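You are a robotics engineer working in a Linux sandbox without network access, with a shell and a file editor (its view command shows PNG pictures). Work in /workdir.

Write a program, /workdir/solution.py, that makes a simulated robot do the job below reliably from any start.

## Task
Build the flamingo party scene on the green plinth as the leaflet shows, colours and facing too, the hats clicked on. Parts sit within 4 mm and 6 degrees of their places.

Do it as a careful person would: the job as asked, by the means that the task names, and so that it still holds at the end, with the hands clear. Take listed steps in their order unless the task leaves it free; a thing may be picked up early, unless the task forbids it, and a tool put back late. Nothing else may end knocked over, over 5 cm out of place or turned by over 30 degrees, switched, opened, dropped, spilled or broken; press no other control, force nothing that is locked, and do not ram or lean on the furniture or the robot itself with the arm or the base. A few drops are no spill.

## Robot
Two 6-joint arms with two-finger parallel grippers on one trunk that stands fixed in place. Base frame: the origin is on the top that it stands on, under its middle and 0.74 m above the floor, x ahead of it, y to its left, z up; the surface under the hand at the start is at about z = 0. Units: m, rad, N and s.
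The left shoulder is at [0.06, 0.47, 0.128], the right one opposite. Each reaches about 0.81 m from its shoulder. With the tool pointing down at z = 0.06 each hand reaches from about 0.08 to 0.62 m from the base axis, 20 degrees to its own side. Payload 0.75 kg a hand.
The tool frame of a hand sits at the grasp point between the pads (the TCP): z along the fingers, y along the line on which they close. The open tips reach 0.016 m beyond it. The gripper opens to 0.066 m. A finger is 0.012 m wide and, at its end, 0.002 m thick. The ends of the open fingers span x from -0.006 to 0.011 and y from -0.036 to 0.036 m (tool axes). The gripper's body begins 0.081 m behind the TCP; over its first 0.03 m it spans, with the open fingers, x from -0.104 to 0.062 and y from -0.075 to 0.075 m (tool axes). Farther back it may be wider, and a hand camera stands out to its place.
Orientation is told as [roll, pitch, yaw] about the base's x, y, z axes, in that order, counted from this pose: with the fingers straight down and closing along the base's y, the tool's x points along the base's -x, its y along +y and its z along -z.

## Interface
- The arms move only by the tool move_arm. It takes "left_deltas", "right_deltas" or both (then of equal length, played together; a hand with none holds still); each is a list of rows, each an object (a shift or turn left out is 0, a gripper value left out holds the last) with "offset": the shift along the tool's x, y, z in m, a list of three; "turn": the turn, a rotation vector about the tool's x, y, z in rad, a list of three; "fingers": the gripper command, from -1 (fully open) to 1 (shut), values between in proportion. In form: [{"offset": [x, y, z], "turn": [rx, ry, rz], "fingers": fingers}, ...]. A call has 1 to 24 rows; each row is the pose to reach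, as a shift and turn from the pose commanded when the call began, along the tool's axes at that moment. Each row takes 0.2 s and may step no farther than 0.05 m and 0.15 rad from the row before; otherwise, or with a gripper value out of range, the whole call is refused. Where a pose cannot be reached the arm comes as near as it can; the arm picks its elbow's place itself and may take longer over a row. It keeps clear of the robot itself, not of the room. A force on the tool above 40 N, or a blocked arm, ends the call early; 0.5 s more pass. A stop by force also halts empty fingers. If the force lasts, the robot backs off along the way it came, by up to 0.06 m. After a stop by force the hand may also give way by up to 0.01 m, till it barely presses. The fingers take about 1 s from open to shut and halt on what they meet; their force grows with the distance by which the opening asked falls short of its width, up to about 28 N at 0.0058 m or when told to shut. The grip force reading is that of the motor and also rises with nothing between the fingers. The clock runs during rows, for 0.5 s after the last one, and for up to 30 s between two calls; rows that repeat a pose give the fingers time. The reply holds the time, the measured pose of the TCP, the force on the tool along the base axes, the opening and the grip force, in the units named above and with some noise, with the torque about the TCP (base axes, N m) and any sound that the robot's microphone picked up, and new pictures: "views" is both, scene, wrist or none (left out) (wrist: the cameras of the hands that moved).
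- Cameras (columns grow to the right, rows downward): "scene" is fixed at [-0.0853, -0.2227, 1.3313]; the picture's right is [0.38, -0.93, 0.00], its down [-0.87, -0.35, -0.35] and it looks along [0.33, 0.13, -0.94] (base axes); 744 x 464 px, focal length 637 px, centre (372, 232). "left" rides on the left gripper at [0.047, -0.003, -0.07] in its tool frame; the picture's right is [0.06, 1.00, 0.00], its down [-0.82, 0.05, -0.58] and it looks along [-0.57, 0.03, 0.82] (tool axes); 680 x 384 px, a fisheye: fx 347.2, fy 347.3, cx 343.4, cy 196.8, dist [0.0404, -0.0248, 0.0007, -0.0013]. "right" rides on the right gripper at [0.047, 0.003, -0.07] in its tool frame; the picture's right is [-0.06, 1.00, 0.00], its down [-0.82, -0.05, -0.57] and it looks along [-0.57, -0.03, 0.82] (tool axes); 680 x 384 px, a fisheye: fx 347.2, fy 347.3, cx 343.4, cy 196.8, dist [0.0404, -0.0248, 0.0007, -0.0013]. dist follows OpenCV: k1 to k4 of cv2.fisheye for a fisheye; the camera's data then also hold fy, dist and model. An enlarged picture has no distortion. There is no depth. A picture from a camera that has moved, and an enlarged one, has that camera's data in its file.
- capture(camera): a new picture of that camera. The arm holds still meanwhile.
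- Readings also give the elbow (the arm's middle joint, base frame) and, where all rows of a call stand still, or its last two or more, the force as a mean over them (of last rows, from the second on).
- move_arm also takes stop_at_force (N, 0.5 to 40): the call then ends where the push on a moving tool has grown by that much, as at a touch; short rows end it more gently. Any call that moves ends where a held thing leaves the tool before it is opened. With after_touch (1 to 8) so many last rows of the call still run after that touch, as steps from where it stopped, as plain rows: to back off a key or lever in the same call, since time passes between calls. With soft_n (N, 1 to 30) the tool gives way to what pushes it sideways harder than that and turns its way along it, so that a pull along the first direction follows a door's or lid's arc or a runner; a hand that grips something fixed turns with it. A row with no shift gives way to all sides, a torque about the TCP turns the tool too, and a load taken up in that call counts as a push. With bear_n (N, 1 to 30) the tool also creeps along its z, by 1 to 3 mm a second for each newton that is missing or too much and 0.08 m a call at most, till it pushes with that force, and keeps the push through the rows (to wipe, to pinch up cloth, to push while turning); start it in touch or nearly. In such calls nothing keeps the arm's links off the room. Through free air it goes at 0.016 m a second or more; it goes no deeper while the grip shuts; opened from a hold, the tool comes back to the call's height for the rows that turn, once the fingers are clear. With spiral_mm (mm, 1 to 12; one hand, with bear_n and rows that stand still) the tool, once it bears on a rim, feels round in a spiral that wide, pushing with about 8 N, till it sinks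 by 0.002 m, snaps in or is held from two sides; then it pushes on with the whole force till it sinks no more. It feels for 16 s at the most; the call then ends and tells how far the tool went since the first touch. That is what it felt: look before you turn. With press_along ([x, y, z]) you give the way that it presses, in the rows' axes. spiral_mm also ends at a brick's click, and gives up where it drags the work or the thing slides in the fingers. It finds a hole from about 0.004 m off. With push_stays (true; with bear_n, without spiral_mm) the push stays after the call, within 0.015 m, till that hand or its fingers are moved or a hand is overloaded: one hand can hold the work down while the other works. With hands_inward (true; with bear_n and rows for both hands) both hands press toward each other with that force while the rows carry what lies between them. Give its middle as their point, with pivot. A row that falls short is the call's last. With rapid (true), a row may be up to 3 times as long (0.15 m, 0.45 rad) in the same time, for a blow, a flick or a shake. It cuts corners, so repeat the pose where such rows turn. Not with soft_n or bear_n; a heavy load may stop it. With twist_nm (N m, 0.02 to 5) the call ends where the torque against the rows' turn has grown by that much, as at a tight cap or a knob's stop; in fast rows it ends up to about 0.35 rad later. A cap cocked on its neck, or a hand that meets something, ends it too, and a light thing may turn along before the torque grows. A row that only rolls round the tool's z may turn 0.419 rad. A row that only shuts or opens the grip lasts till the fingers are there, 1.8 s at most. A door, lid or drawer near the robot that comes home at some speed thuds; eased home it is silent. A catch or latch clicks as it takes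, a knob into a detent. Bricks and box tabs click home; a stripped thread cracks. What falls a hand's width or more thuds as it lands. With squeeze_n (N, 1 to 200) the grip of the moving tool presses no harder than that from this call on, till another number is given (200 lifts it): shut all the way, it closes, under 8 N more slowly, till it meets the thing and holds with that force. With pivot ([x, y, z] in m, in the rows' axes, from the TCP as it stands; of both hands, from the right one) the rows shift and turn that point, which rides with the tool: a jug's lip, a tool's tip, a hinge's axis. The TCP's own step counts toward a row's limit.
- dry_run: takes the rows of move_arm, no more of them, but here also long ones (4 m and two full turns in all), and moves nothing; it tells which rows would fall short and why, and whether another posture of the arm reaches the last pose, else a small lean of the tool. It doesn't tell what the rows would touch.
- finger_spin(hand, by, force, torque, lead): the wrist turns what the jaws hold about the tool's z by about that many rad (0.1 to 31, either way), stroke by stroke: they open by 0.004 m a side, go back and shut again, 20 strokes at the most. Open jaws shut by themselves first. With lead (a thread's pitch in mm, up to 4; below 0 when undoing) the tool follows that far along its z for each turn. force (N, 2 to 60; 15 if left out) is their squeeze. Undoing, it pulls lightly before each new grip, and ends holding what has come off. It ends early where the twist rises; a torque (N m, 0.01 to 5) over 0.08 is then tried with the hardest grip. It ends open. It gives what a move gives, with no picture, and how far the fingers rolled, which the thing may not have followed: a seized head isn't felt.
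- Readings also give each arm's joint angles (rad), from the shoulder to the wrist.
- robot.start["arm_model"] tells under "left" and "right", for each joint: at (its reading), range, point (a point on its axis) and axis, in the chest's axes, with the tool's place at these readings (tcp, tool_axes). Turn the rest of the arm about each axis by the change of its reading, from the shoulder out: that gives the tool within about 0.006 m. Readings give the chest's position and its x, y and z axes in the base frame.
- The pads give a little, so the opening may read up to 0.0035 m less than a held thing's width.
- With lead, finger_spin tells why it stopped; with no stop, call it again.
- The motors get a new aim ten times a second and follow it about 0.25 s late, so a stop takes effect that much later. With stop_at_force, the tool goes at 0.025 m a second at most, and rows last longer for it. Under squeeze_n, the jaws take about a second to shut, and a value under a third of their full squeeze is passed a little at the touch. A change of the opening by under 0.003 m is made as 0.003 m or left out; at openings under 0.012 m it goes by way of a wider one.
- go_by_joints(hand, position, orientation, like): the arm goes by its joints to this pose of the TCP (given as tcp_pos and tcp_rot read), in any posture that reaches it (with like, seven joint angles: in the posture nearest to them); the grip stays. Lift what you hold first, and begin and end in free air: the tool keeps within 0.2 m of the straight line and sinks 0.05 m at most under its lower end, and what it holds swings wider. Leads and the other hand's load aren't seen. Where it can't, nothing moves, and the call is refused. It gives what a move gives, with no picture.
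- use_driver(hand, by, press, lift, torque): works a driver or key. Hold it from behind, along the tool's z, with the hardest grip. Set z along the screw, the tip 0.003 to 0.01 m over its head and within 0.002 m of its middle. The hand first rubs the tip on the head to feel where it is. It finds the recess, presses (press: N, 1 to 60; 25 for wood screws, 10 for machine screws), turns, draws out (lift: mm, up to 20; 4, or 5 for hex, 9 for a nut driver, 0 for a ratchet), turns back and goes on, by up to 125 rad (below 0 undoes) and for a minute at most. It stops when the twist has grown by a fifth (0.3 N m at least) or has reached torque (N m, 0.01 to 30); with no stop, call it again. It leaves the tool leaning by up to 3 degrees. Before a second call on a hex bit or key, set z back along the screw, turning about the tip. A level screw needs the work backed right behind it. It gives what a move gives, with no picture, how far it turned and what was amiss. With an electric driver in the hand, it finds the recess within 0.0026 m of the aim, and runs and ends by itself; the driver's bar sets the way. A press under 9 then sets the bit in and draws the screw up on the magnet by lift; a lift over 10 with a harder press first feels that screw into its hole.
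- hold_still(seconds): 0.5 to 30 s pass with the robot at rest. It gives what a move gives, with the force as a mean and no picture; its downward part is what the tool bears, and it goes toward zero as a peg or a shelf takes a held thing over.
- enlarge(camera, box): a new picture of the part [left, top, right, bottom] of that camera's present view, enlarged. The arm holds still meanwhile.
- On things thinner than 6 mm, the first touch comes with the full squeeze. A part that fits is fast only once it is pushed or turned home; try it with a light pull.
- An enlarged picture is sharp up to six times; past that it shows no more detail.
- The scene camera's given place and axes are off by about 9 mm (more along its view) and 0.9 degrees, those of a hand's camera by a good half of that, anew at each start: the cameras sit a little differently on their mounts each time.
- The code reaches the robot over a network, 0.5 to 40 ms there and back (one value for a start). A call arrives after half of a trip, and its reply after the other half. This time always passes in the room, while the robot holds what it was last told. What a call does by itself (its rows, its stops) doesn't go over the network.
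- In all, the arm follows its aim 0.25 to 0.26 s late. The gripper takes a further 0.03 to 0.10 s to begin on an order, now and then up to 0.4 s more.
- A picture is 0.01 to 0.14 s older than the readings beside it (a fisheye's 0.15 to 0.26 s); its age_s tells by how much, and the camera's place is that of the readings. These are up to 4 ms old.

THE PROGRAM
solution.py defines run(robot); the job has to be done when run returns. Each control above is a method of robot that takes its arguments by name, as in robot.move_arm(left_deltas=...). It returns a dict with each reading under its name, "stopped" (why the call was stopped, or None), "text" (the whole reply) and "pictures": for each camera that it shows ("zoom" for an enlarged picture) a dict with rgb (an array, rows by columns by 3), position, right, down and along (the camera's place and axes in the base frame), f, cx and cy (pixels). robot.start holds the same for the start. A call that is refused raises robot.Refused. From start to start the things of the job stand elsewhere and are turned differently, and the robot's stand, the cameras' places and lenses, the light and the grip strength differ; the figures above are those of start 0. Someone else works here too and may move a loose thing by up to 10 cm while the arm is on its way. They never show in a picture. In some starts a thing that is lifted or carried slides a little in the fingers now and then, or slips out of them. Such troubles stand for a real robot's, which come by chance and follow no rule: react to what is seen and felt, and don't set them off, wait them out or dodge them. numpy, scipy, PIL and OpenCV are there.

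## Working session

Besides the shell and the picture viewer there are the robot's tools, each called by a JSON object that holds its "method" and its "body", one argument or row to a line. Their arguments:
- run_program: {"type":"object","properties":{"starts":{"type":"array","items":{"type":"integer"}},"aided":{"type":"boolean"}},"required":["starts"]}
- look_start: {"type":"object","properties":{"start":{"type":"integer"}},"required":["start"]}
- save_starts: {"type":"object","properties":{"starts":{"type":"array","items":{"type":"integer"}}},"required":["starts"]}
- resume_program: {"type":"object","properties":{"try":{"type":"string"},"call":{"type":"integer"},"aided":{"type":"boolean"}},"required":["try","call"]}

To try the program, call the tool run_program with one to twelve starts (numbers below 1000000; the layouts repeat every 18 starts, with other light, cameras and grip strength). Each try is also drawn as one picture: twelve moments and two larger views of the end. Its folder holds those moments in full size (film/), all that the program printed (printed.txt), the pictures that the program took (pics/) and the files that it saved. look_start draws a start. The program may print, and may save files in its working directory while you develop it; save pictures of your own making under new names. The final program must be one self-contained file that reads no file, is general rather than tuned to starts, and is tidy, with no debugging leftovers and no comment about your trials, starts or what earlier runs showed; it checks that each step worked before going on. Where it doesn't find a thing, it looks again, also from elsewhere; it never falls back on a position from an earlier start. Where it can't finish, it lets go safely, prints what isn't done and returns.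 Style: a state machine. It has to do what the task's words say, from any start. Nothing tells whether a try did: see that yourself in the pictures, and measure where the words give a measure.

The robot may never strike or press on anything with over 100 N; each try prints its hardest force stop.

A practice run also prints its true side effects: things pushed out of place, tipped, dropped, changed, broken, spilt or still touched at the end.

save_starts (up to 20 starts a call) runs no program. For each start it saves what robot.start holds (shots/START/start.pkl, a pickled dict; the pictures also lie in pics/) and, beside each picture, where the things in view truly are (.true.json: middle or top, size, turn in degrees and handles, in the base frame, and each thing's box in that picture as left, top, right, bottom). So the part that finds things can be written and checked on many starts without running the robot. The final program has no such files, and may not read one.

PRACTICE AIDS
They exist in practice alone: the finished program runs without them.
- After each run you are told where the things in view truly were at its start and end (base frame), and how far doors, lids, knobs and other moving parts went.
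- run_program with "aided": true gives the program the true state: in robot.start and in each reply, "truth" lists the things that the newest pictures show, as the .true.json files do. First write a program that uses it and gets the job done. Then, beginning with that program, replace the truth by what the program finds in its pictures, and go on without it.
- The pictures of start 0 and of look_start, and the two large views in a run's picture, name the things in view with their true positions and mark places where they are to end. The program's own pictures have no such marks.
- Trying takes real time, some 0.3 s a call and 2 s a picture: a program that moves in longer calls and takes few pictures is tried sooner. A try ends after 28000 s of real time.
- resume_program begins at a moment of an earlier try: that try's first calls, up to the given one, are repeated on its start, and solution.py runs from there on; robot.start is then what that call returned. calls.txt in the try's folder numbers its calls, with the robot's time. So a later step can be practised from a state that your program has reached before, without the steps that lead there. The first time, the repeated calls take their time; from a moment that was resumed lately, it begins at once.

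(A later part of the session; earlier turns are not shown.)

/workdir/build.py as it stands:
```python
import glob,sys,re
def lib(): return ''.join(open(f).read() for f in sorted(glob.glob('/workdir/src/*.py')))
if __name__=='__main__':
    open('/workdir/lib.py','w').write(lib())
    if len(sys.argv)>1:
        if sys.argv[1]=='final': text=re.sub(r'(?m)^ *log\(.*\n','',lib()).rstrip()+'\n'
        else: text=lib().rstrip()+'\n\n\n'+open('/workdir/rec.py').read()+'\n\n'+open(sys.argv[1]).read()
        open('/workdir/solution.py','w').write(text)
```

```bash
cd /workdir && grep -v '^   hover' runs/021_start0/dev.txt | sed "s/\['hardest.*//" | cut -c1-200 | tail -n +231 | grep -v '^== .* \(plan\|choose\|approach\|grasp\|recover\)' | head -170
```

```text
== 463 insert orange short balloon t=847 cpu=57
  touch [-0.54  0.44  1.23] [-0.41  1.07 -0.28]
  touch [ 0.6  -0.03 -1.49] [1.43 1.31 1.43]
  touch [ 0.12 -0.55 -2.62] [ 0.39  1.14 -2.86]
  push 8.0 [ 0.46  1.04 -2.96 16.91  3.01  8.73] [-0.8, 9.0, 1.5] 
!! SETBACK the orange short balloon stuck on its way in
== 477 carry orange short balloon t=868 cpu=58
== 478 measure orange short balloon t=869 cpu=58
in hand [  1.    -1.98  -0.73 -13.24   2.29 -68.43] 0.654 [ 0.18  0.22  0.18  4.14  3.56 91.33] plinth [ 0.44 -0.26 -1.28]
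== 483 insert orange short balloon t=877 cpu=58
  touch [ 0.22 -0.75  3.61] [ 0.17 -0.17 -0.12]
  touch [-0.33  0.51 -0.4 ] [-0.64  0.89  0.73]
  touch [ 0.58  0.13 -1.69] [1.49 2.21 0.77]
  touch [-0.76 -0.92 -3.42] [-0.82 -0.16  0.67]
!! SETBACK the orange short balloon did not find its way in
== 500 carry orange short balloon t=903 cpu=58
== 501 measure orange short balloon t=905 cpu=58
in hand [-1.79  0.28  1.23 -0.41 20.52 44.24] 0.712 [ 0.18  0.19  0.15  3.58  3.65 86.93] plinth [-0.23  0.25  1.01]
== 505 insert orange short balloon t=911 cpu=58
  touch [0.54 0.46 5.92] [1.58 0.76 1.85]
  touch [-0.47 -0.14  0.04] [0.28 0.08 0.3 ]
  touch [-0.44 -0.52 -0.75] [ 0.07  0.31 -2.25]
  push 8.0 [ 0.09 -0.16 -2.74 13.66 -1.94  7.82] [-0.5, 4.1, 2.3] 
!! SETBACK the orange short balloon stuck on its way in
== 514 put_down orange short balloon t=924 cpu=59
== 520 locate purple short balloon t=936 cpu=59
found purple short balloon 0.881 [ 409.99 -159.78   19.  ] [-0.86 -0.49  0.14]
grip right [ 8.66 -0.   57.5 ] [ 0.87 -0.   -0.5 ] 27.5 3.168 False
approach 0.845 0.922 [-1.06 -0.61 -0.3 ]
grasp error [0.22 0.41 0.21 0.88 5.47 0.07]
width 0.019 27.6
== 534 carry purple short balloon t=967 cpu=60
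== 536 measure purple short balloon t=976 cpu=60
in hand [ 1.27 -0.86 -1.91 13.52 13.61 35.48] 0.651 [ 0.16  0.37  0.17  7.76  3.35 93.18] plinth [0.77 0.51 1.31]
== 540 insert purple short balloon t=983 cpu=60
  touch [-0.04  0.02 -0.99] [-0.93 -0.01 -4.03]
  push 8.0 [-1.01  0.15 -7.37 -0.89  7.28 -5.48] [1.1, -0.7, 4.8] 
  push 16.0 [ -0.33   0.72 -12.98   2.33   1.36  -5.4 ] [0.4, -0.7, 7.5] 
== 546 release purple short balloon t=992 cpu=60
sits purple short balloon 0.625 [ 1.73 -0.59  1.42] 3.397
== 550 locate pink flamingo t=996 cpu=60
found pink flamingo 0.637 [423.66 232.93  69.37] [0.   0.01 1.  ]
grip left [ 0.   17.26 90.2 ] [ 0.    0.17 -0.98] 11.0 3.642 False
approach 0.831 0.735 [ 0.49 -0.5   0.21]
grasp error [-0.89 -0.78 -7.61 -5.35 -6.78 -2.01]
width 0.003 27.8
== 565 carry pink flamingo t=1028 cpu=61
== 566 measure pink flamingo t=1032 cpu=61
in hand [  1.05  -0.3   -1.24 -15.64 -12.1  -28.79] 0.566 [0.17 0.2  0.17 3.51 2.7  7.47] plinth [-0.88  0.3  -1.95]
== 571 insert pink flamingo t=1045 cpu=62
  touch [ 0.18 -0.1   0.  ] [ 0.47 -0.86 -0.94]
  touch [-0.25  0.22 -1.26] [-0.82  1.64  3.68]
  touch [0.28 0.03 1.29] [0.12 0.48 2.07]
  touch [-0.62 -0.27  1.89] [-0.94  0.15  2.43]
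!! SETBACK the pink flamingo did not find its way in
== 600 carry pink flamingo t=1089 cpu=62
== 601 measure pink flamingo t=1092 cpu=62
in hand [ 0.14 -0.41  0.62  2.98  1.66  8.44] 0.592 [0.17 0.18 0.17 3.3  2.31 5.79] plinth [-0.22 -0.08 -0.77]
== 606 insert pink flamingo t=1101 cpu=63
  touch [0.32 0.33 0.75] [-1.09 -0.27  2.95]
  touch [-0.31  0.17 -1.1 ] [-0.52  1.3   3.32]
  touch [-0.19  0.13 -0.14] [-0.15  0.33  3.83]
  touch [ 0.35 -0.14  0.14] [ 0.74 -1.03  0.47]
!! SETBACK the pink flamingo did not find its way in
== 636 carry pink flamingo t=1148 cpu=63
== 637 measure pink flamingo t=1152 cpu=63
in hand [-0.67  0.68  1.79  3.54  4.23  1.21] 0.583 [0.17 0.18 0.16 3.32 2.34 5.97] plinth [0.42 0.01 0.11]
== 642 insert pink flamingo t=1161 cpu=64
  touch [0.25 0.13 1.1 ] [0.63 0.66 2.11]
  touch [-0.2   0.07  1.1 ] [-0.7   0.5   2.12]
  touch [-0.01 -0.53  0.02] [-0.7   0.27  4.48]
  touch [-0.61 -0.32  1.33] [-1.09  0.69  4.52]
!! SETBACK the pink flamingo did not find its way in
== 664 put_down pink flamingo t=1195 cpu=64
== 670 locate orange flamingo t=1209 cpu=64
found orange flamingo 0.636 [423.82 153.52  64.51] [-0. -0.  1.]
grip left [-0.    8.55 79.78] [-0.   -0.34 -0.94] 11.0 4.427 False
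approach 0.761 0.658 [-1.1  -0.38  0.83]
grasp error [  0.51   0.61   0.44 -12.18  -5.63  -8.92]
width 0.003 28.2
== 683 carry orange flamingo t=1233 cpu=65
== 685 measure orange flamingo t=1240 cpu=65
in hand [  1.38  -0.79   0.36  10.54 -17.23  14.99] 0.576 [0.18 0.19 0.16 3.68 3.44 7.81] plinth [-0.62 -0.63  0.11]
== 690 insert orange flamingo t=1252 cpu=66
  touch [ 0.02 -0.04 -2.78] [ 0.36 -0.25  2.05]
  touch [-0.48  0.09  2.64] [ 0.02 -0.01  1.31]
  touch [ 0.15  0.43 -1.06] [0.5  0.25 1.81]
  touch [ 0.09 -0.2  -0.  ] [ 0.92  0.51 -0.04]
!! SETBACK the orange flamingo did not find its way in
== 710 carry orange flamingo t=1283 cpu=66
== 711 measure orange flamingo t=1285 cpu=66
in hand [-1.02 -0.35  1.01 -3.37 18.29 -0.41] 0.799 [0.15 0.24 0.2  4.61 1.47 2.8 ] plinth [ 0.07  0.04 -0.3 ]
== 715 insert orange flamingo t=1290 cpu=66
  touch [ 0.   -0.47  1.1 ] [ 0.98 -0.74  0.92]
  touch [0.27 0.07 2.34] [ 0.1   1.78 -4.78]
  push 8.0 [-0.15  1.85 -4.48 21.43  2.29  4.69] [-2.8, 4.6, -2.4] 
!! SETBACK the orange flamingo stuck on its way in
== 732 carry orange flamingo t=1316 cpu=66
== 733 measure orange flamingo t=1318 cpu=66
in hand [  0.92  -1.65  -1.46 -14.41  -3.22  -4.83] 0.838 [0.15 0.23 0.21 3.99 1.39 2.61] plinth [ 0.57 -0.26 -0.23]
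== 737 insert orange flamingo t=1322 cpu=67
  touch [-0.18 -0.12  1.32] [-0.4   0.59 -4.51]
  push 8.0 [ 0.04  0.88 -3.57 18.49  3.99  3.97] [-1.5, 4.4, -0.9] 
!! SETBACK the orange flamingo stuck on its way in
== 745 put_down orange flamingo t=1334 cpu=67
== 750 locate purple tall balloon t=1344 cpu=67
found purple tall balloon 0.701 [ 423.46 -349.03  110.34] [-0.04 -0.05  1.  ]
grip right [ 4.29  1.15 89.28] [ 0.33  0.09 -0.94] 27.5 1.415 False
approach 0.646 0.755 [-0.61  0.73  0.57]
grasp error [-0.05  0.53 -1.14  1.43 -0.61  2.49]
width 0.019 27.9
== 764 carry purple tall balloon t=1370 cpu=68
== 765 measure purple tall balloon t=1376 cpu=68
in hand [  0.5   -0.66  -0.08  -7.83  -2.53 108.79] 0.784 [  0.21   0.22   0.2    2.56   2.05 101.95] plinth [-0.35  0.35 -0.55]
== 769 insert purple tall balloon t=1384 cpu=69
  touch [-0.6   0.59 -0.55] [-0.31  0.6   0.82]
  touch [-0.18 -0.64 -0.88] [ 1.28 -0.23  5.83]
  touch [ 0.92  0.44 -0.03] [1.53 0.74 6.83]
  touch [ 0.59 -0.18  0.5 ] [ 2.01 -0.62  4.45]
!! SETBACK the purple tall balloon did not find its way in
== 785 carry purple tall balloon t=1409 cpu=69
== 786 measure purple tall balloon t=1411 cpu=69
in hand [ 0.27  0.34  0.03 -0.71 -1.42 59.45] 0.76 [ 0.21  0.23  0.22  2.47  2.2  96.58] plinth [-0.08  0.05 -0.12]
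== 790 insert purple tall balloon t=1418 cpu=70
  touch [-0.11  0.58  0.27] [0.07 0.23 3.55]
  touch [-0.23 -0.37 -0.37] [0.64 0.   3.75]
  touch [ 0.23 -0.24 -0.41] [2.16 0.01 7.56]
  touch [ 1.64 -0.16 -0.67] [2.   0.13 9.15]
!! SETBACK the purple tall balloon did not find its way in
== 807 carry purple tall balloon t=1444 cpu=70
== 808 measure purple tall balloon t=1447 cpu=70
in hand [  0.05   0.02  -0.18   1.43   1.18 -54.61] 0.76 [ 0.21  0.22  0.22  2.54  2.6  97.69] plinth [ 0.27 -0.03 -0.1 ]
== 812 insert purple tall balloon t=1453 cpu=70
  touch [-0.13  0.25 -1.42] [0.09 0.5  1.61]
  touch [-0.39  0.14  2.74] [ 0.56 -0.52  4.62]
  touch [ 0.65 -0.34 -7.21] [ 0.87 -0.17  0.11]
  touch [-0.8  -0.58  1.18] [-0.   -0.75  2.72]
!! SETBACK the purple tall balloon did not find its way in
Traceback (most recent call last):
  File "solution.py", line 1958, in run
    try: main(Rec(robot))
         ~~~~^^^^^^^^^^^^
  File "solution.py", line 1969, in main
    try: state=step(job,state,robot)
               ~~~~^^^^^^^^^^^^^^^^^
  File "solution.py", line 1955, in step
    return state()
  File "solution.py", line 1901, in recover
    self.place = min(easiest_places(self.scene, self.part, self.grip), key=lambda found: found[0])[1]
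                 ~~~^^^^^^^^^^^^^^^^^^^^^^^^^^^^^^^^^^^^^^^^^^^^^^^^^^^^^^^^^^^^^^^^^^^^^^^^^^^^^^
ValueError: min() iterable argument is empty
```

```bash
cd /workdir && for s in 2 4 7; do echo "#### $s"; grep -v '^   hover' runs/021_start$s/dev.txt | sed "s/\['hardest.*//" | cut -c1-200 | sed -n '/locate.*bunch/,$p' | grep -v '^== .* \(plan\|choose\|approach\|grasp\|recover\|carry\)' | grep -v '^found\|^width\|^approach' | head -62; done
```

```text
#### 2
== 149 locate pink bunch t=251 cpu=35
grip left [-0.   -2.26 18.2 ] [-0.   -0.17 -0.98] 11.0 2.655 False
grasp error [-0.25 -0.03  1.05  8.76 -0.85 -5.25]
== 165 measure pink bunch t=284 cpu=36
in hand [ -0.48  -0.4   -0.05 -48.24   3.1   17.89] 0.743 [0.18 0.21 0.19 6.32 5.73 5.04] plinth [0.03 0.24 7.5 ]
== 170 insert pink bunch t=299 cpu=37
  touch [-0.11  0.02 -0.24] [-0.07  0.17 -1.08]
  touch [ 0.14 -0.23 -4.69] [ 0.68 -0.37  5.25]
  touch [ 0.47  0.06 -0.81] [ 1.45 -0.65  5.95]
  touch [-0.33 -0.19 -1.59] [ 0.64 -1.28  6.01]
!! SETBACK the pink bunch did not find its way in
== 188 measure pink bunch t=327 cpu=37
in hand [ -0.24  -0.73   0.38  -1.83   0.35 -10.81] 0.697 [0.19 0.27 0.2  8.58 5.21 5.69] plinth [-0.08 -0.17  1.42]
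== 194 insert pink bunch t=339 cpu=37
  touch [-0.06  0.26  4.28] [ 0.1  -0.28 -1.62]
  touch [ 0.1  -0.45  0.93] [ 0.76 -1.84  2.33]
  touch [ 0.25 -0.15 -1.84] [ 1.48 -1.53  4.74]
  touch [-0.44 -0.31 -1.8 ] [ 0.2  -1.52  6.19]
!! SETBACK the pink bunch did not find its way in
== 212 measure pink bunch t=367 cpu=38
in hand [ 0.05  0.88 -0.37  1.78  0.67  5.55] 0.72 [0.19 0.21 0.2  6.34 5.76 5.51] plinth [ 0.15  0.35 -1.1 ]
== 217 insert pink bunch t=379 cpu=38
  touch [ 0.16 -0.16  1.32] [ 0.8  -0.37  2.18]
  touch [-0.05 -0.1   1.28] [ 0.85 -0.87  5.34]
  touch [-0.2   0.02 -1.75] [ 0.88 -1.87  7.29]
  touch [0.74 0.17 2.34] [ 1.24 -0.07  2.19]
!! SETBACK the pink bunch did not find its way in
== 234 put_down pink bunch t=405 cpu=38
== 239 locate yellow bunch t=414 cpu=38
grip left [-0.   -4.45 18.78] [-0.   -0.34 -0.94] 11.0 2.401 False
grasp error [-0.19 -0.08 -0.59 15.54  2.44  2.69]
== 255 measure yellow bunch t=450 cpu=39
in hand [ -0.86  -2.21   1.32 -34.86  10.21  -0.11] 0.693 [0.16 0.19 0.17 5.78 4.41 4.59] plinth [-0.46 -0.16 -1.25]
== 260 insert yellow bunch t=463 cpu=40
  touch [-0.01  0.44 -1.35] [-0.01 -0.03 -2.54]
  push 8.0 [ 0.19 -0.15 -7.98  7.94  3.23 -0.75] [0.6, -1.5, 3.3] ['head pan, tilt: [-0.058, 0.988]']
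  push 16.0 [  0.41  -0.98 -11.78   3.84   3.11  -0.31] [0.0, 1.0, 13.0] ['head pan, tilt: [-0.058, 0.988]']
== 272 release yellow bunch t=481 cpu=40
sits yellow bunch 0.404 [-3.69  1.34  1.12] 3.872
== 276 locate purple bunch t=485 cpu=40
grip left [-0.   -6.5  19.74] [-0.   -0.5  -0.87] 11.0 2.16 False
grasp error [ -0.04   0.48  -0.71 -17.85 -34.47  27.2 ]
== 292 measure purple bunch t=521 cpu=41
!! SETBACK the plinth is not where it was
== 298 measure purple bunch t=535 cpu=42
in hand [  0.26  -0.54  -0.52 -35.83 -24.42  -3.69] 0.683 [0.15 0.23 0.22 7.64 4.36 4.76] plinth [-0.18 -0.26  1.02]
== 302 insert purple bunch t=542 cpu=42
  touch [0.24 0.04 0.68] [ 0.26  0.51 -1.02]
  touch [-0.21  0.26  2.7 ] [0.74 0.46 2.76]
  touch [-0.57 -0.17 -4.53] [ 0.05 -0.43  3.63]
  touch [ 0.57 -0.25 -0.92] [ 0.44 -0.11  0.07]
!! SETBACK the purple bunch did not find its way in
== 334 measure purple bunch t=593 cpu=43
in hand [ 0.6  -0.38 -1.07 -3.14 -9.46 17.19] 0.756 [0.17 0.21 0.18 6.59 4.68 4.82] plinth [ 0.92 -0.16  0.2 ]
== 340 insert purple bunch t=606 cpu=43
  touch [-0.06 -0.1   1.46] [-0.21  0.42 -1.77]
  touch [ 0.14  0.1  -0.46] [0.16 0.07 0.6 ]
  touch [-0.31 -0.01 -1.55] [-0.29 -0.28  0.78]
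  touch [ 0.66 -0.13 -0.32] [1.09 0.34 0.43]
!! SETBACK the purple bunch did not find its way in
== 360 put_down purple bunch t=637 cpu=44
!! SETBACK there is no room to bring the purple bunch down
#### 4
== 153 locate pink bunch t=250 cpu=36
grip left [-0.   -4.45 18.78] [-0.   -0.34 -0.94] 11.0 2.305 False
grasp error [  1.22  -0.87  -0.26   4.91 -21.81   5.67]
== 169 measure pink bunch t=285 cpu=37
in hand [   0.17   -2.6     0.82 -128.47   -1.31    2.19] 0.671 [0.19 0.2  0.22 8.33 6.24 6.09] plinth [-0.51  0.24  5.63]
== 175 measure pink bunch t=298 cpu=38
in hand [-0.89  0.04  1.06  5.03  3.93 -3.06] 0.749 [0.19 0.28 0.2  8.5  3.97 7.5 ] plinth [-0.35  0.35  1.29]
== 180 insert pink bunch t=309 cpu=38
  touch [0.07 0.06 1.85] [-0.37 -0.19 -1.86]
  touch [-0.53  0.07  1.03] [-0.25 -0.28  0.42]
  touch [ 0.28 -0.29 -3.06] [ 0.97 -0.54  2.73]
  touch [0.45 0.48 2.67] [-0.26 -0.09 -0.67]
!! SETBACK the pink bunch did not find its way in
== 205 measure pink bunch t=347 cpu=38
in hand [  1.91  -0.13  -1.91 -24.47  -5.91  -6.29] 0.685 [0.16 0.23 0.24 8.66 3.75 4.56] plinth [ 0.43  0.27 -1.08]
== 210 insert pink bunch t=359 cpu=39
  touch [ 0.15 -0.05  1.69] [-0.24 -0.23  1.13]
  touch [-0.54  0.06  1.39] [-0.22 -0.04  0.97]
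  touch [-0.08 -0.22  0.44] [ 0.8  -0.3   1.87]
  touch [-0.37  0.82 -0.77] [0.11 1.12 1.29]
!! SETBACK the pink bunch did not find its way in
== 245 measure pink bunch t=412 cpu=39
in hand [-1.4   0.26  2.31 20.3   7.2   7.44] 0.767 [0.19 0.27 0.2  8.25 3.99 7.29] plinth [-0.22  0.03  0.2 ]
== 250 insert pink bunch t=423 cpu=40
  touch [ 0.23 -0.17 -3.2 ] [-0.25  0.15 -2.08]
  touch [-0.32  0.04 -3.26] [-0.29 -0.08 -1.09]
  touch [-0.15  0.15  1.28] [-0.06  0.31 -2.26]
  push 8.0 [-0.31  0.32 -9.16  7.53 -0.09 -0.62] [1.3, -1.8, 4.7] []
  push 16.0 [  0.34  -0.76 -11.28  -1.05  -2.94   2.48] [2.1, -4.2, 14.4] []
!! SETBACK the pink bunch stuck on its way in
== 268 put_down pink bunch t=451 cpu=40
== 273 locate yellow bunch t=460 cpu=40
grip left [-0.   -4.45 18.78] [-0.   -0.34 -0.94] 11.0 2.284 False
grasp error [  0.39   0.44  -0.13  13.34 -71.07  -5.94]
== 287 measure yellow bunch t=490 cpu=41
in hand [-0.31  1.22  0.56 -3.73 -8.19  3.28] 0.669 [0.16 0.23 0.21 7.36 4.48 5.9 ] plinth [-0.8   0.81 -1.56]
== 292 insert yellow bunch t=503 cpu=41
  touch [-0.11  0.52 -1.8 ] [ 0.2   0.47 -1.72]
  touch [ 0.36 -0.29 -4.47] [ 0.54 -0.13 -2.42]
  push 8.0 [ 0.52 -0.07 -8.52  0.78 -1.74 -2.37] [0.7, -1.0, 4.4] []
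  push 16.0 [  0.56  -0.11 -13.01  -0.82  -3.65  -6.03] [0.3, 1.2, 13.5] []
== 320 release yellow bunch t=545 cpu=42
sits yellow bunch 0.622 [-1.55  1.45  1.28] 3.925
== 324 locate purple bunch t=550 cpu=42
grip left [-0.   -6.5  19.74] [-0.   -0.5  -0.87] 11.0 2.124 False
grasp error [ -1.21  -0.14   0.31  -0.45 -11.99  10.91]
== 340 measure purple bunch t=585 cpu=42
in hand [ -0.7    1.53   1.47  -5.13 -10.88  -5.94] 0.791 [0.15 0.19 0.18 5.84 2.94 2.49] plinth [-1.03  0.19  0.13]
== 345 insert purple bunch t=600 cpu=43
  touch [ 0.11 -0.24  1.21] [-0.45  0.49  0.34]
  touch [-0.54  0.17  2.62] [-0.17  0.6  -0.94]
  touch [ 0.2  -0.14 -0.21] [ 1.32 -1.26  8.38]
  touch [ 0.29  0.02 -2.66] [ 0.35 -0.06 -1.78]
!! SETBACK the purple bunch did not find its way in
== 384 measure purple bunch t=660 cpu=43
in hand [  1.16  -0.68   0.09 -11.25   9.97  -5.15] 0.695 [0.18 0.22 0.19 7.55 4.12 5.7 ] plinth [ 1.04 -0.17 -0.99]
== 389 insert purple bunch t=671 cpu=44
  touch [-0.04  0.16 -0.62] [0.26 0.12 0.01]
  touch [-0.38 -0.47  1.53] [ 0.36 -0.65  1.61]
  touch [0.44 0.31 0.95] [ 1.16 -0.31  7.21]
  touch [ 0.1  -0.15 -4.37] [-0.07  0.49 -2.08]
!! SETBACK the purple bunch did not find its way in
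#### 7
== 128 locate pink bunch t=216 cpu=34
grip left [-0.   -2.26 18.2 ] [-0.   -0.17 -0.98] 11.0 2.773 False
grasp error [ 0.05 -0.87 -0.03 -7.72 41.56 -3.37]
== 145 measure pink bunch t=252 cpu=35
in hand [  0.47  -0.15  -0.14 -23.66 -15.6   17.51] 0.699 [0.2  0.27 0.19 8.75 6.04 6.1 ] plinth [-0.47  0.38  5.66]
== 149 insert pink bunch t=262 cpu=36
  touch [-0.27 -0.1   0.28] [-0.13  0.11 -1.22]
  touch [ 0.2  -0.3  -0.23] [ 0.11 -0.3  -1.91]
  touch [0.22 0.69 0.45] [ 0.39  0.5  -0.62]
  touch [0.5  0.02 0.47] [0.28 0.19 2.48]
!! SETBACK the pink bunch did not find its way in
== 163 measure pink bunch t=284 cpu=36
in hand [-0.8  -0.1   1.49 -6.55  5.96 -7.79] 0.671 [0.2  0.27 0.19 8.49 5.44 6.14] plinth [-0.62  0.24 -0.32]
== 167 insert pink bunch t=291 cpu=36
  touch [ 0.08 -0.4  -2.27] [ 0.06 -0.43 -1.76]
  touch [-0.14  0.19  1.78] [-0.37 -0.02 -1.26]
  touch [ 0.64 -0.18  2.73] [ 0.47 -0.15  0.55]
  touch [-0.37 -0.41 -1.06] [-0.21 -0.27 -1.27]
!! SETBACK the pink bunch did not find its way in
== 196 measure pink bunch t=335 cpu=37
in hand [ 0.87 -0.09 -1.31  3.32 -6.94  4.14] 0.68 [0.2  0.27 0.19 8.89 6.33 6.26] plinth [ 0.43 -0.29  0.56]
== 200 insert pink bunch t=341 cpu=37
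  touch [0.19 0.06 2.56] [ 0.12  0.26 -1.15]
  touch [-0.32  0.08  3.8 ] [-0.23 -0.2   0.76]
  touch [ 0.43 -0.37  3.67] [ 0.51 -0.   -2.23]
  push 8.0 [ 0.77 -0.52 -8.64  0.97  0.5   5.11] [2.5, -5.3, 3.2] []
  push 16.0 [  0.6   -0.57 -13.64   0.1    0.07   5.61] [4.0, -9.0, 14.2] []
== 214 release pink bunch t=362 cpu=37
sits pink bunch 0.515 [-2.66  2.75  0.24] 4.346
== 218 locate yellow bunch t=368 cpu=37
grip left [-0.   -4.45 18.78] [-0.   -0.34 -0.94] 11.0 2.214 False
grasp error [ -0.03   0.31  -0.48 -13.87  15.94   1.71]
== 234 measure yellow bunch t=403 cpu=39
in hand [ -0.13  -0.75   2.64 -10.44 -14.72   4.81] 0.598 [0.18 0.17 0.17 5.6  6.51 4.62] plinth [ 0.48 -0.27 -2.75]
== 239 insert yellow bunch t=414 cpu=39
  touch [-0.23 -0.13  0.03] [-0.06 -0.04 -1.89]
  touch [ 0.39 -0.07 -3.29] [ 0.07 -0.01 -2.39]
  push 8.0 [ 0.62 -0.14 -9.1   4.53  0.24  0.19] [2.0, -2.4, 4.2] []
  push 16.0 [  0.64  -0.92 -11.2   -1.28  -1.82  -0.46] [0.8, 0.1, 17.4] []
!! SETBACK the yellow bunch stuck on its way in
== 251 measure yellow bunch t=433 cpu=39
!! SETBACK the plinth is not where it was
== 258 measure yellow bunch t=448 cpu=40
!! SETBACK the plinth is not where it was
== 264 put_down yellow bunch t=462 cpu=41
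== 269 locate purple bunch t=470 cpu=41
grip left [-0.   -6.5  19.74] [-0.   -0.5  -0.87] 11.0 2.164 False
grasp error [ -0.49   1.03  -0.07 -29.45 -14.36  27.39]
== 285 measure purple bunch t=506 cpu=41
in hand [  0.95  -1.04   0.76 -52.93 -36.28  -3.16] 0.65 [0.16 0.23 0.23 7.66 4.89 5.74] plinth [ 0.29 -1.   -0.42]
== 289 insert purple bunch t=516 cpu=42
  touch [ 0.14 -0.12 -1.93] [ 0.35 -0.01 -2.1 ]
  touch [-0.06  0.    4.05] [-0.02 -0.09  0.59]
  touch [-0.48 -0.35  1.31] [ 0.2  -1.48  6.78]
  touch [0.68 0.06 1.93] [ 1.02 -0.56  3.99]
!! SETBACK the purple bunch did not find its way in
== 310 measure purple bunch t=551 cpu=42
in hand [-0.64  1.09  0.1  24.16 -6.17 -4.66] 0.636 [0.18 0.19 0.17 6.45 5.76 5.62] plinth [-0.85  0.12  3.45]
== 315 insert purple bunch t=563 cpu=43
  touch [-0.32 -0.41  1.62] [ 0.22 -0.93  1.35]
  touch [-0.01  0.1   1.12] [ 0.25 -0.26  0.39]
  touch [ 0.55  0.02 -5.88] [ 1.01 -0.64  4.57]
```

```bash
cd /workdir && cat tools.py && sed -n '/== 155 insert/,/== 177/p' runs/021_start0/dev.txt | cut -c1-150 && sed -n '/== 769 insert/,/== 785/p' runs/021_start0/dev.txt | cut -c1-150; sed -n 155,160p runs/021_start0/calls.txt | cut -c1-300
```

```text
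import sys,pickle,glob,json,time,os; sys.path.insert(0,'/workdir')
import build; open('/workdir/lib.py','w').write(build.lib()); exec(compile(build.lib(),'/workdir/lib.py','exec'))
os.path.exists('/workdir/viz/a.png') and os.remove('/workdir/viz/a.png')
np.set_printoptions(precision=2,suppress=True,linewidth=200)
def unpack(o):
    o=dict(o)
    if 'pictures' in o: o['pictures']={c:{**p,'rgb':cv2.imdecode(p['rgb'],1) if p['rgb'].ndim<3 else p['rgb']} for c,p in o['pictures'].items()}
    return o
def load(d): return [(n,k,unpack(o),t) for n,k,o,t in pickle.load(open(d+'/log.pkl','rb'))]
class Fake:
    Refused=KeyError
    def __init__(s,start): s.start=start
def arms_of(start):
    r=Fake(start);A={n:Arm(r,n) for n in SHOULDERS};A['left'].other=A['right'];A['right'].other=A['left'];return A
def tile(ims,cols,w=None,f='viz/a.png'):
    ims=[np.clip(i,0,255).astype('u1') for i in ims]
    if w: ims=[cv2.resize(i,(w,int(i.shape[0]*w/i.shape[1])),interpolation=cv2.INTER_AREA if w<i.shape[1] else cv2.INTER_CUBIC) for i in ims]
    H=max(i.shape[0] for i in ims);W=max(i.shape[1] for i in ims)
    ims=[np.pad(i,((0,H-i.shape[0]),(0,W-i.shape[1]),(0,0))) for i in ims]
    while len(ims)%cols: ims.append(ims[0]*0)
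    cv2.imwrite('/workdir/'+f,np.vstack([np.hstack(ims[i:i+cols]) for i in range(0,len(ims),cols)])[:,:,::-1])
def sdir(i): return '/workdir/runs/%s_start%d'%('012' if i<3 else '013' if i<15 else '014',i)
def survey(i):
    L=load(sdir(i));A=arms_of(L[0][2]);V=[];truth={}
    for n,k,o,t in L:
        for a in A.values(): a.read(o) if 'left_tcp_pos' in o else 0
        if t=='view':
            for c,p in o['pictures'].items(): V.append(View(A[c],p))
        for th in o.get('truth',[]): truth[(th['name'],tuple(np.round(th['centre'],2)))]=th
    return A,V,list(truth.values())
def calibrated(i):
    A,V,truth=survey(i);f='/workdir/cache/cal%d.pkl'%i
    if not os.path.exists(f):
        os.makedirs('/workdir/cache',exist_ok=True);P=calibrate(list(A.values()),V)
        pickle.dump((P,{n:(a.offsets,a.mount,a.base,a.blind,a.gains) for n,a in A.items()}),open(f,'wb'))
    P,C=pickle.load(open(f,'rb'))
    for n,a in A.items(): a.offsets,a.mount,a.base,a.blind,a.gains=C[n]
    for v in V: v.place();v.develop()
    return A,V,P,truth
def mosaic(V,O,U,W,ur,wr,s=1.):
    w,u=np.meshgrid(np.arange(wr[1],wr[0],-s),np.arange(ur[0],ur[1],s),indexing='ij')
    Xs=O+(u[...,None]*U+w[...,None]*W)*MM;st=[]
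    for v in V:
        c=v.sample(v.project(Xs));c[~v.covers(Xs)|(norm(Xs-v.eye,axis=-1)>.5)]=np.nan;st.append(c.astype('f2'))
    st=np.sort(np.array(st),0);n=np.isfinite(st).sum(0)
    return np.nan_to_num(np.take_along_axis(st,(np.maximum(n-1,0)//2)[None],0)[0].astype('f4'))
def grid(im,ur,wr,s,g=10,lab=2):
    im=np.ascontiguousarray(np.clip(im,0,255).astype('u1'));ov=im.copy()
    for a in range(int(np.ceil(ur[0]/g))*g,int(ur[1])+1,g):
        x=int(round((a-ur[0])/s));cv2.line(ov,(x,0),(x,9999),(0,255,255),1)
        if a%(lab*g)==0:[cv2.putText(i,str(a),(x+1,12),0,.4,(255,0,0)) for i in (im,ov)]
    for a in range(int(np.ceil(wr[0]/g))*g,int(wr[1])+1,g):
        y=int(round((wr[1]-a)/s));cv2.line(ov,(0,y),(9999,y),(0,255,255),1)
        if a%(lab*g)==0:[cv2.putText(i,str(a),(1,y-1),0,.4,(255,0,0)) for i in (im,ov)]
    return cv2.addWeighted(im,.75,ov,.25,0)
def rect(V,O,U,W,ur,wr,s,g=10,gam=1): return grid(255*(mosaic(V,np.array(O),np.array(U),np.array(W),ur,wr,s)/255)**gam,ur,wr,s,g)
def zooms(d,A): return [View(A[k['camera']],o['pictures']['zoom']) for n,k,o,t in load(d) if n=='enlarge']

import copy
def scene_of(i,fresh=False):
    A,V,P,tr=calibrated(i);f='/workdir/cache/scene%d.pkl'%i
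    if fresh or not os.path.exists(f):
        S=Scene(P,V);pickle.dump({k:v for k,v in S.__dict__.items() if k!='parts'},open(f,'wb'))
    S=Scene.__new__(Scene);S.__dict__.update(pickle.load(open(f,'rb')));S.parts=kit()
    g='/workdir/cache/parts%d.pkl'%i
    if os.path.exists(g):
        for p,T in zip(S.parts,pickle.load(open(g,'rb'))): p.T=T
    return A,V,S,tr
def overlay(v,parts,crop=None,size=300,T=None):
    """draws outlines; crop=(point,half metres)"""
    im=v.rgb;o=np.zeros(2);k=1.
    if crop is not None:
        c=v.project(crop[0]);h=crop[1]/v.pixel_size(crop[0]);o=c-h;k=size/(2*h)
        im=cv2.warpAffine(im,np.array([[k,0,-k*o[0]],[0,k,-k*o[1]]]),(size,size),flags=cv2.INTER_CUBIC)
    im=im.copy()
    for p in parts:
        if p.T is None and T is None: continue
        pts=outline(p.shape,p.T if T is None else T,v,4/k)[0]
        for u in (v.project(pts)-o)*k:
            if abs(u).max()<5000: cv2.circle(im,(int(u[0]*8),int(u[1]*8)),7,(255,0,0) if p.colour in('teal','blue','beige','purple') else (0,0,255),-1,cv2.LINE_AA,3)
    return im[::-1,::-1]
exec(compile(open('/workdir/rec.py').read(),'/workdir/rec.py','exec'))
def rundir(n,s=None): return sorted(glob.glob('/workdir/runs/%03d_start%s*'%(n,'' if s is None else s)),key=len)[0]
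def calls(d): return pickle.load(open(d+'/log.pkl','rb'))
def state(d,call,name='*'): return restore(sorted(glob.glob('%s/s%04d_%s.pkl'%(d,call,name)),key=os.path.getmtime)[0],None)[0]
def views_in(d,job,lo,hi):
    """views rebuilt from the pictures of this try's own calls lo..hi (1-based index in log.pkl)"""
    V=[];L=calls(d);A={a.side:a for a in job.arms};files=[f for f in sorted(glob.glob(d+'/pics/*.png'),key=lambda f:int(os.path.basename(f).split('_')[0])) if int(os.path.basename(f).split('_')[0])>0]
    files=files[len(files)-sum(len(o.get('pictures',{})) for n,k,o,t in L):];j=0
    for i,(n,k,o,t) in enumerate(L,1):
        if 'left_tcp_pos' in o and i<=hi:
            for a in job.arms: a.read(o)
        for c,p in o.get('pictures',{}).items():
            f=files[j];j+=1
            if lo<=i<=hi and k['camera']!='scene': V.append(View(A[k['camera']],{**p,'rgb':cv2.imread(f)[:,:,::-1]}))
    return V
def draw_rims(v,S,im=None):
    im=v.rgb.copy() if im is None else im
    for u in v.project(apply(S.plinth,RIMS)):
        if abs(u).max()<5000: cv2.circle(im,(int(u[0]*8),int(u[1]*8)),7,(255,0,255),-1,cv2.LINE_AA,3)
    return im
def show(job,parts=None,views=None,rims=True):
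    ims=[]
    for v in views or job.views:
        im=np.ascontiguousarray(overlay(v,parts or [job.part])[::-1,::-1])
        ims.append((draw_rims(v,job.scene,im) if rims else im)[::-1,::-1])
    return ims
== 155 insert pink bunch t=273 cpu=37
   hover [ 0.38  0.82 -0.    2.02 -0.32 -1.98] 3.719 0.24
   hover [ 0.35  0.49 -0.    1.52 -0.45 -2.21] 4.511 0.5
   hover [ 0.02  0.7  -0.    3.49  1.91  5.25] 4.922 0.402
   hover [-0.09  0.05 -0.    2.95  3.01  0.59] 4.748 0.963
  touch [-0.09  0.05  0.59] [-0.    0.38 -1.47]
   hover [ 0.14 -0.74 -0.    1.52 -1.14  2.39] 1.45 0.517
   hover [-0.16 -0.97 -0.   -0.22 -0.99 -3.99] 3.532 0.29
   hover [-0.36 -0.63 -0.   -0.25 -0.5  -0.96] 3.034 0.482
   hover [ 0.2   0.74 -0.    2.37  0.12 -1.32] 2.935 0.482
   hover [ 0.14  0.38 -0.    2.09  0.12 -1.65] 4.223 0.78
  touch [ 0.14  0.38 -1.65] [ 0.65 -0.32  4.43]
   hover [ 0.71 -0.81 -0.    3.02  0.62 -2.03] 8.691 0.418
   hover [ 0.69 -0.9  -0.    0.45  0.05  2.19] 7.582 0.363
   hover [ 0.57  0.05 -0.    3.1   3.08  3.39] 7.41 0.781
   hover [ 0.71 -0.6  -0.   -0.52  0.26 -3.44] 7.091 0.53
   hover [ 0.08  0.17 -0.    2.74  3.43  4.92] 6.817 0.583
   hover [ 1.11 -0.26 -0.    1.07 -2.3   0.24] 6.767 0.313
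   hover [ 0.44  0.01 -0.    2.88 -0.83  1.37] 6.884 0.885
  touch [0.44 0.01 1.37] [0.19 0.58 0.29]
   hover [-0.16 -0.57  0.    1.44  0.21 -0.88] 0.479 0.787
   hover [-0.25 -0.44 -0.    1.83  0.41 -0.95] 4.136 0.879
  touch [-0.25 -0.44 -0.95] [-0.59 -0.24  5.37]
!! SETBACK the pink bunch did not find its way in
== 177 recover pink bunch t=307 cpu=37
== 769 insert purple tall balloon t=1384 cpu=69
   hover [-1.14  0.93 -0.   -2.77  3.17  2.15] 1.628 0.321
   hover [ 0.32  0.92 -0.   -1.22 -0.56  2.81] 3.325 0.676
   hover [ 0.42  1.07 -0.    2.26 -1.13 -2.08] 2.921 0.523
   hover [-0.6   0.59 -0.    1.07  1.46 -0.55] 3.323 0.814
  touch [-0.6   0.59 -0.55] [-0.31  0.6   0.82]
   hover [-0.83 -1.32 -0.   -1.47  3.94 -0.84] 2.237 0.353
   hover [-0.18 -0.64 -0.    0.32  5.46 -0.88] 5.428 0.894
  touch [-0.18 -0.64 -0.88] [ 1.28 -0.23  5.83]
   hover [ 0.95 -1.49 -0.   -3.66  1.87 -0.17] 6.044 0.235
   hover [ 0.56 -0.87 -0.   -2.83  2.83 -1.18] 6.64 0.586
   hover [ 0.92  0.44 -0.   -0.93  1.96 -0.03] 6.929 0.889
  touch [ 0.92  0.44 -0.03] [1.53 0.74 6.83]
   hover [ 1.48 -0.03 -0.   -2.47 -1.13  0.08] 6.138 0.46
   hover [ 0.59 -0.18 -0.   -3.34 -1.17  0.5 ] 4.239 0.92
  touch [ 0.59 -0.18  0.5 ] [ 2.01 -0.62  4.45]
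!! SETBACK the purple tall balloon did not find its way in
== 784 recover purple tall balloon t=1407 cpu=69
== 785 carry purple tall balloon t=1409 cpu=69
155 273.4 s enlarge
156 275.0 s move_arm
157 276.5 s move_arm
158 278.0 s move_arm
159 279.6 s move_arm
160 281.1 s move_arm
```

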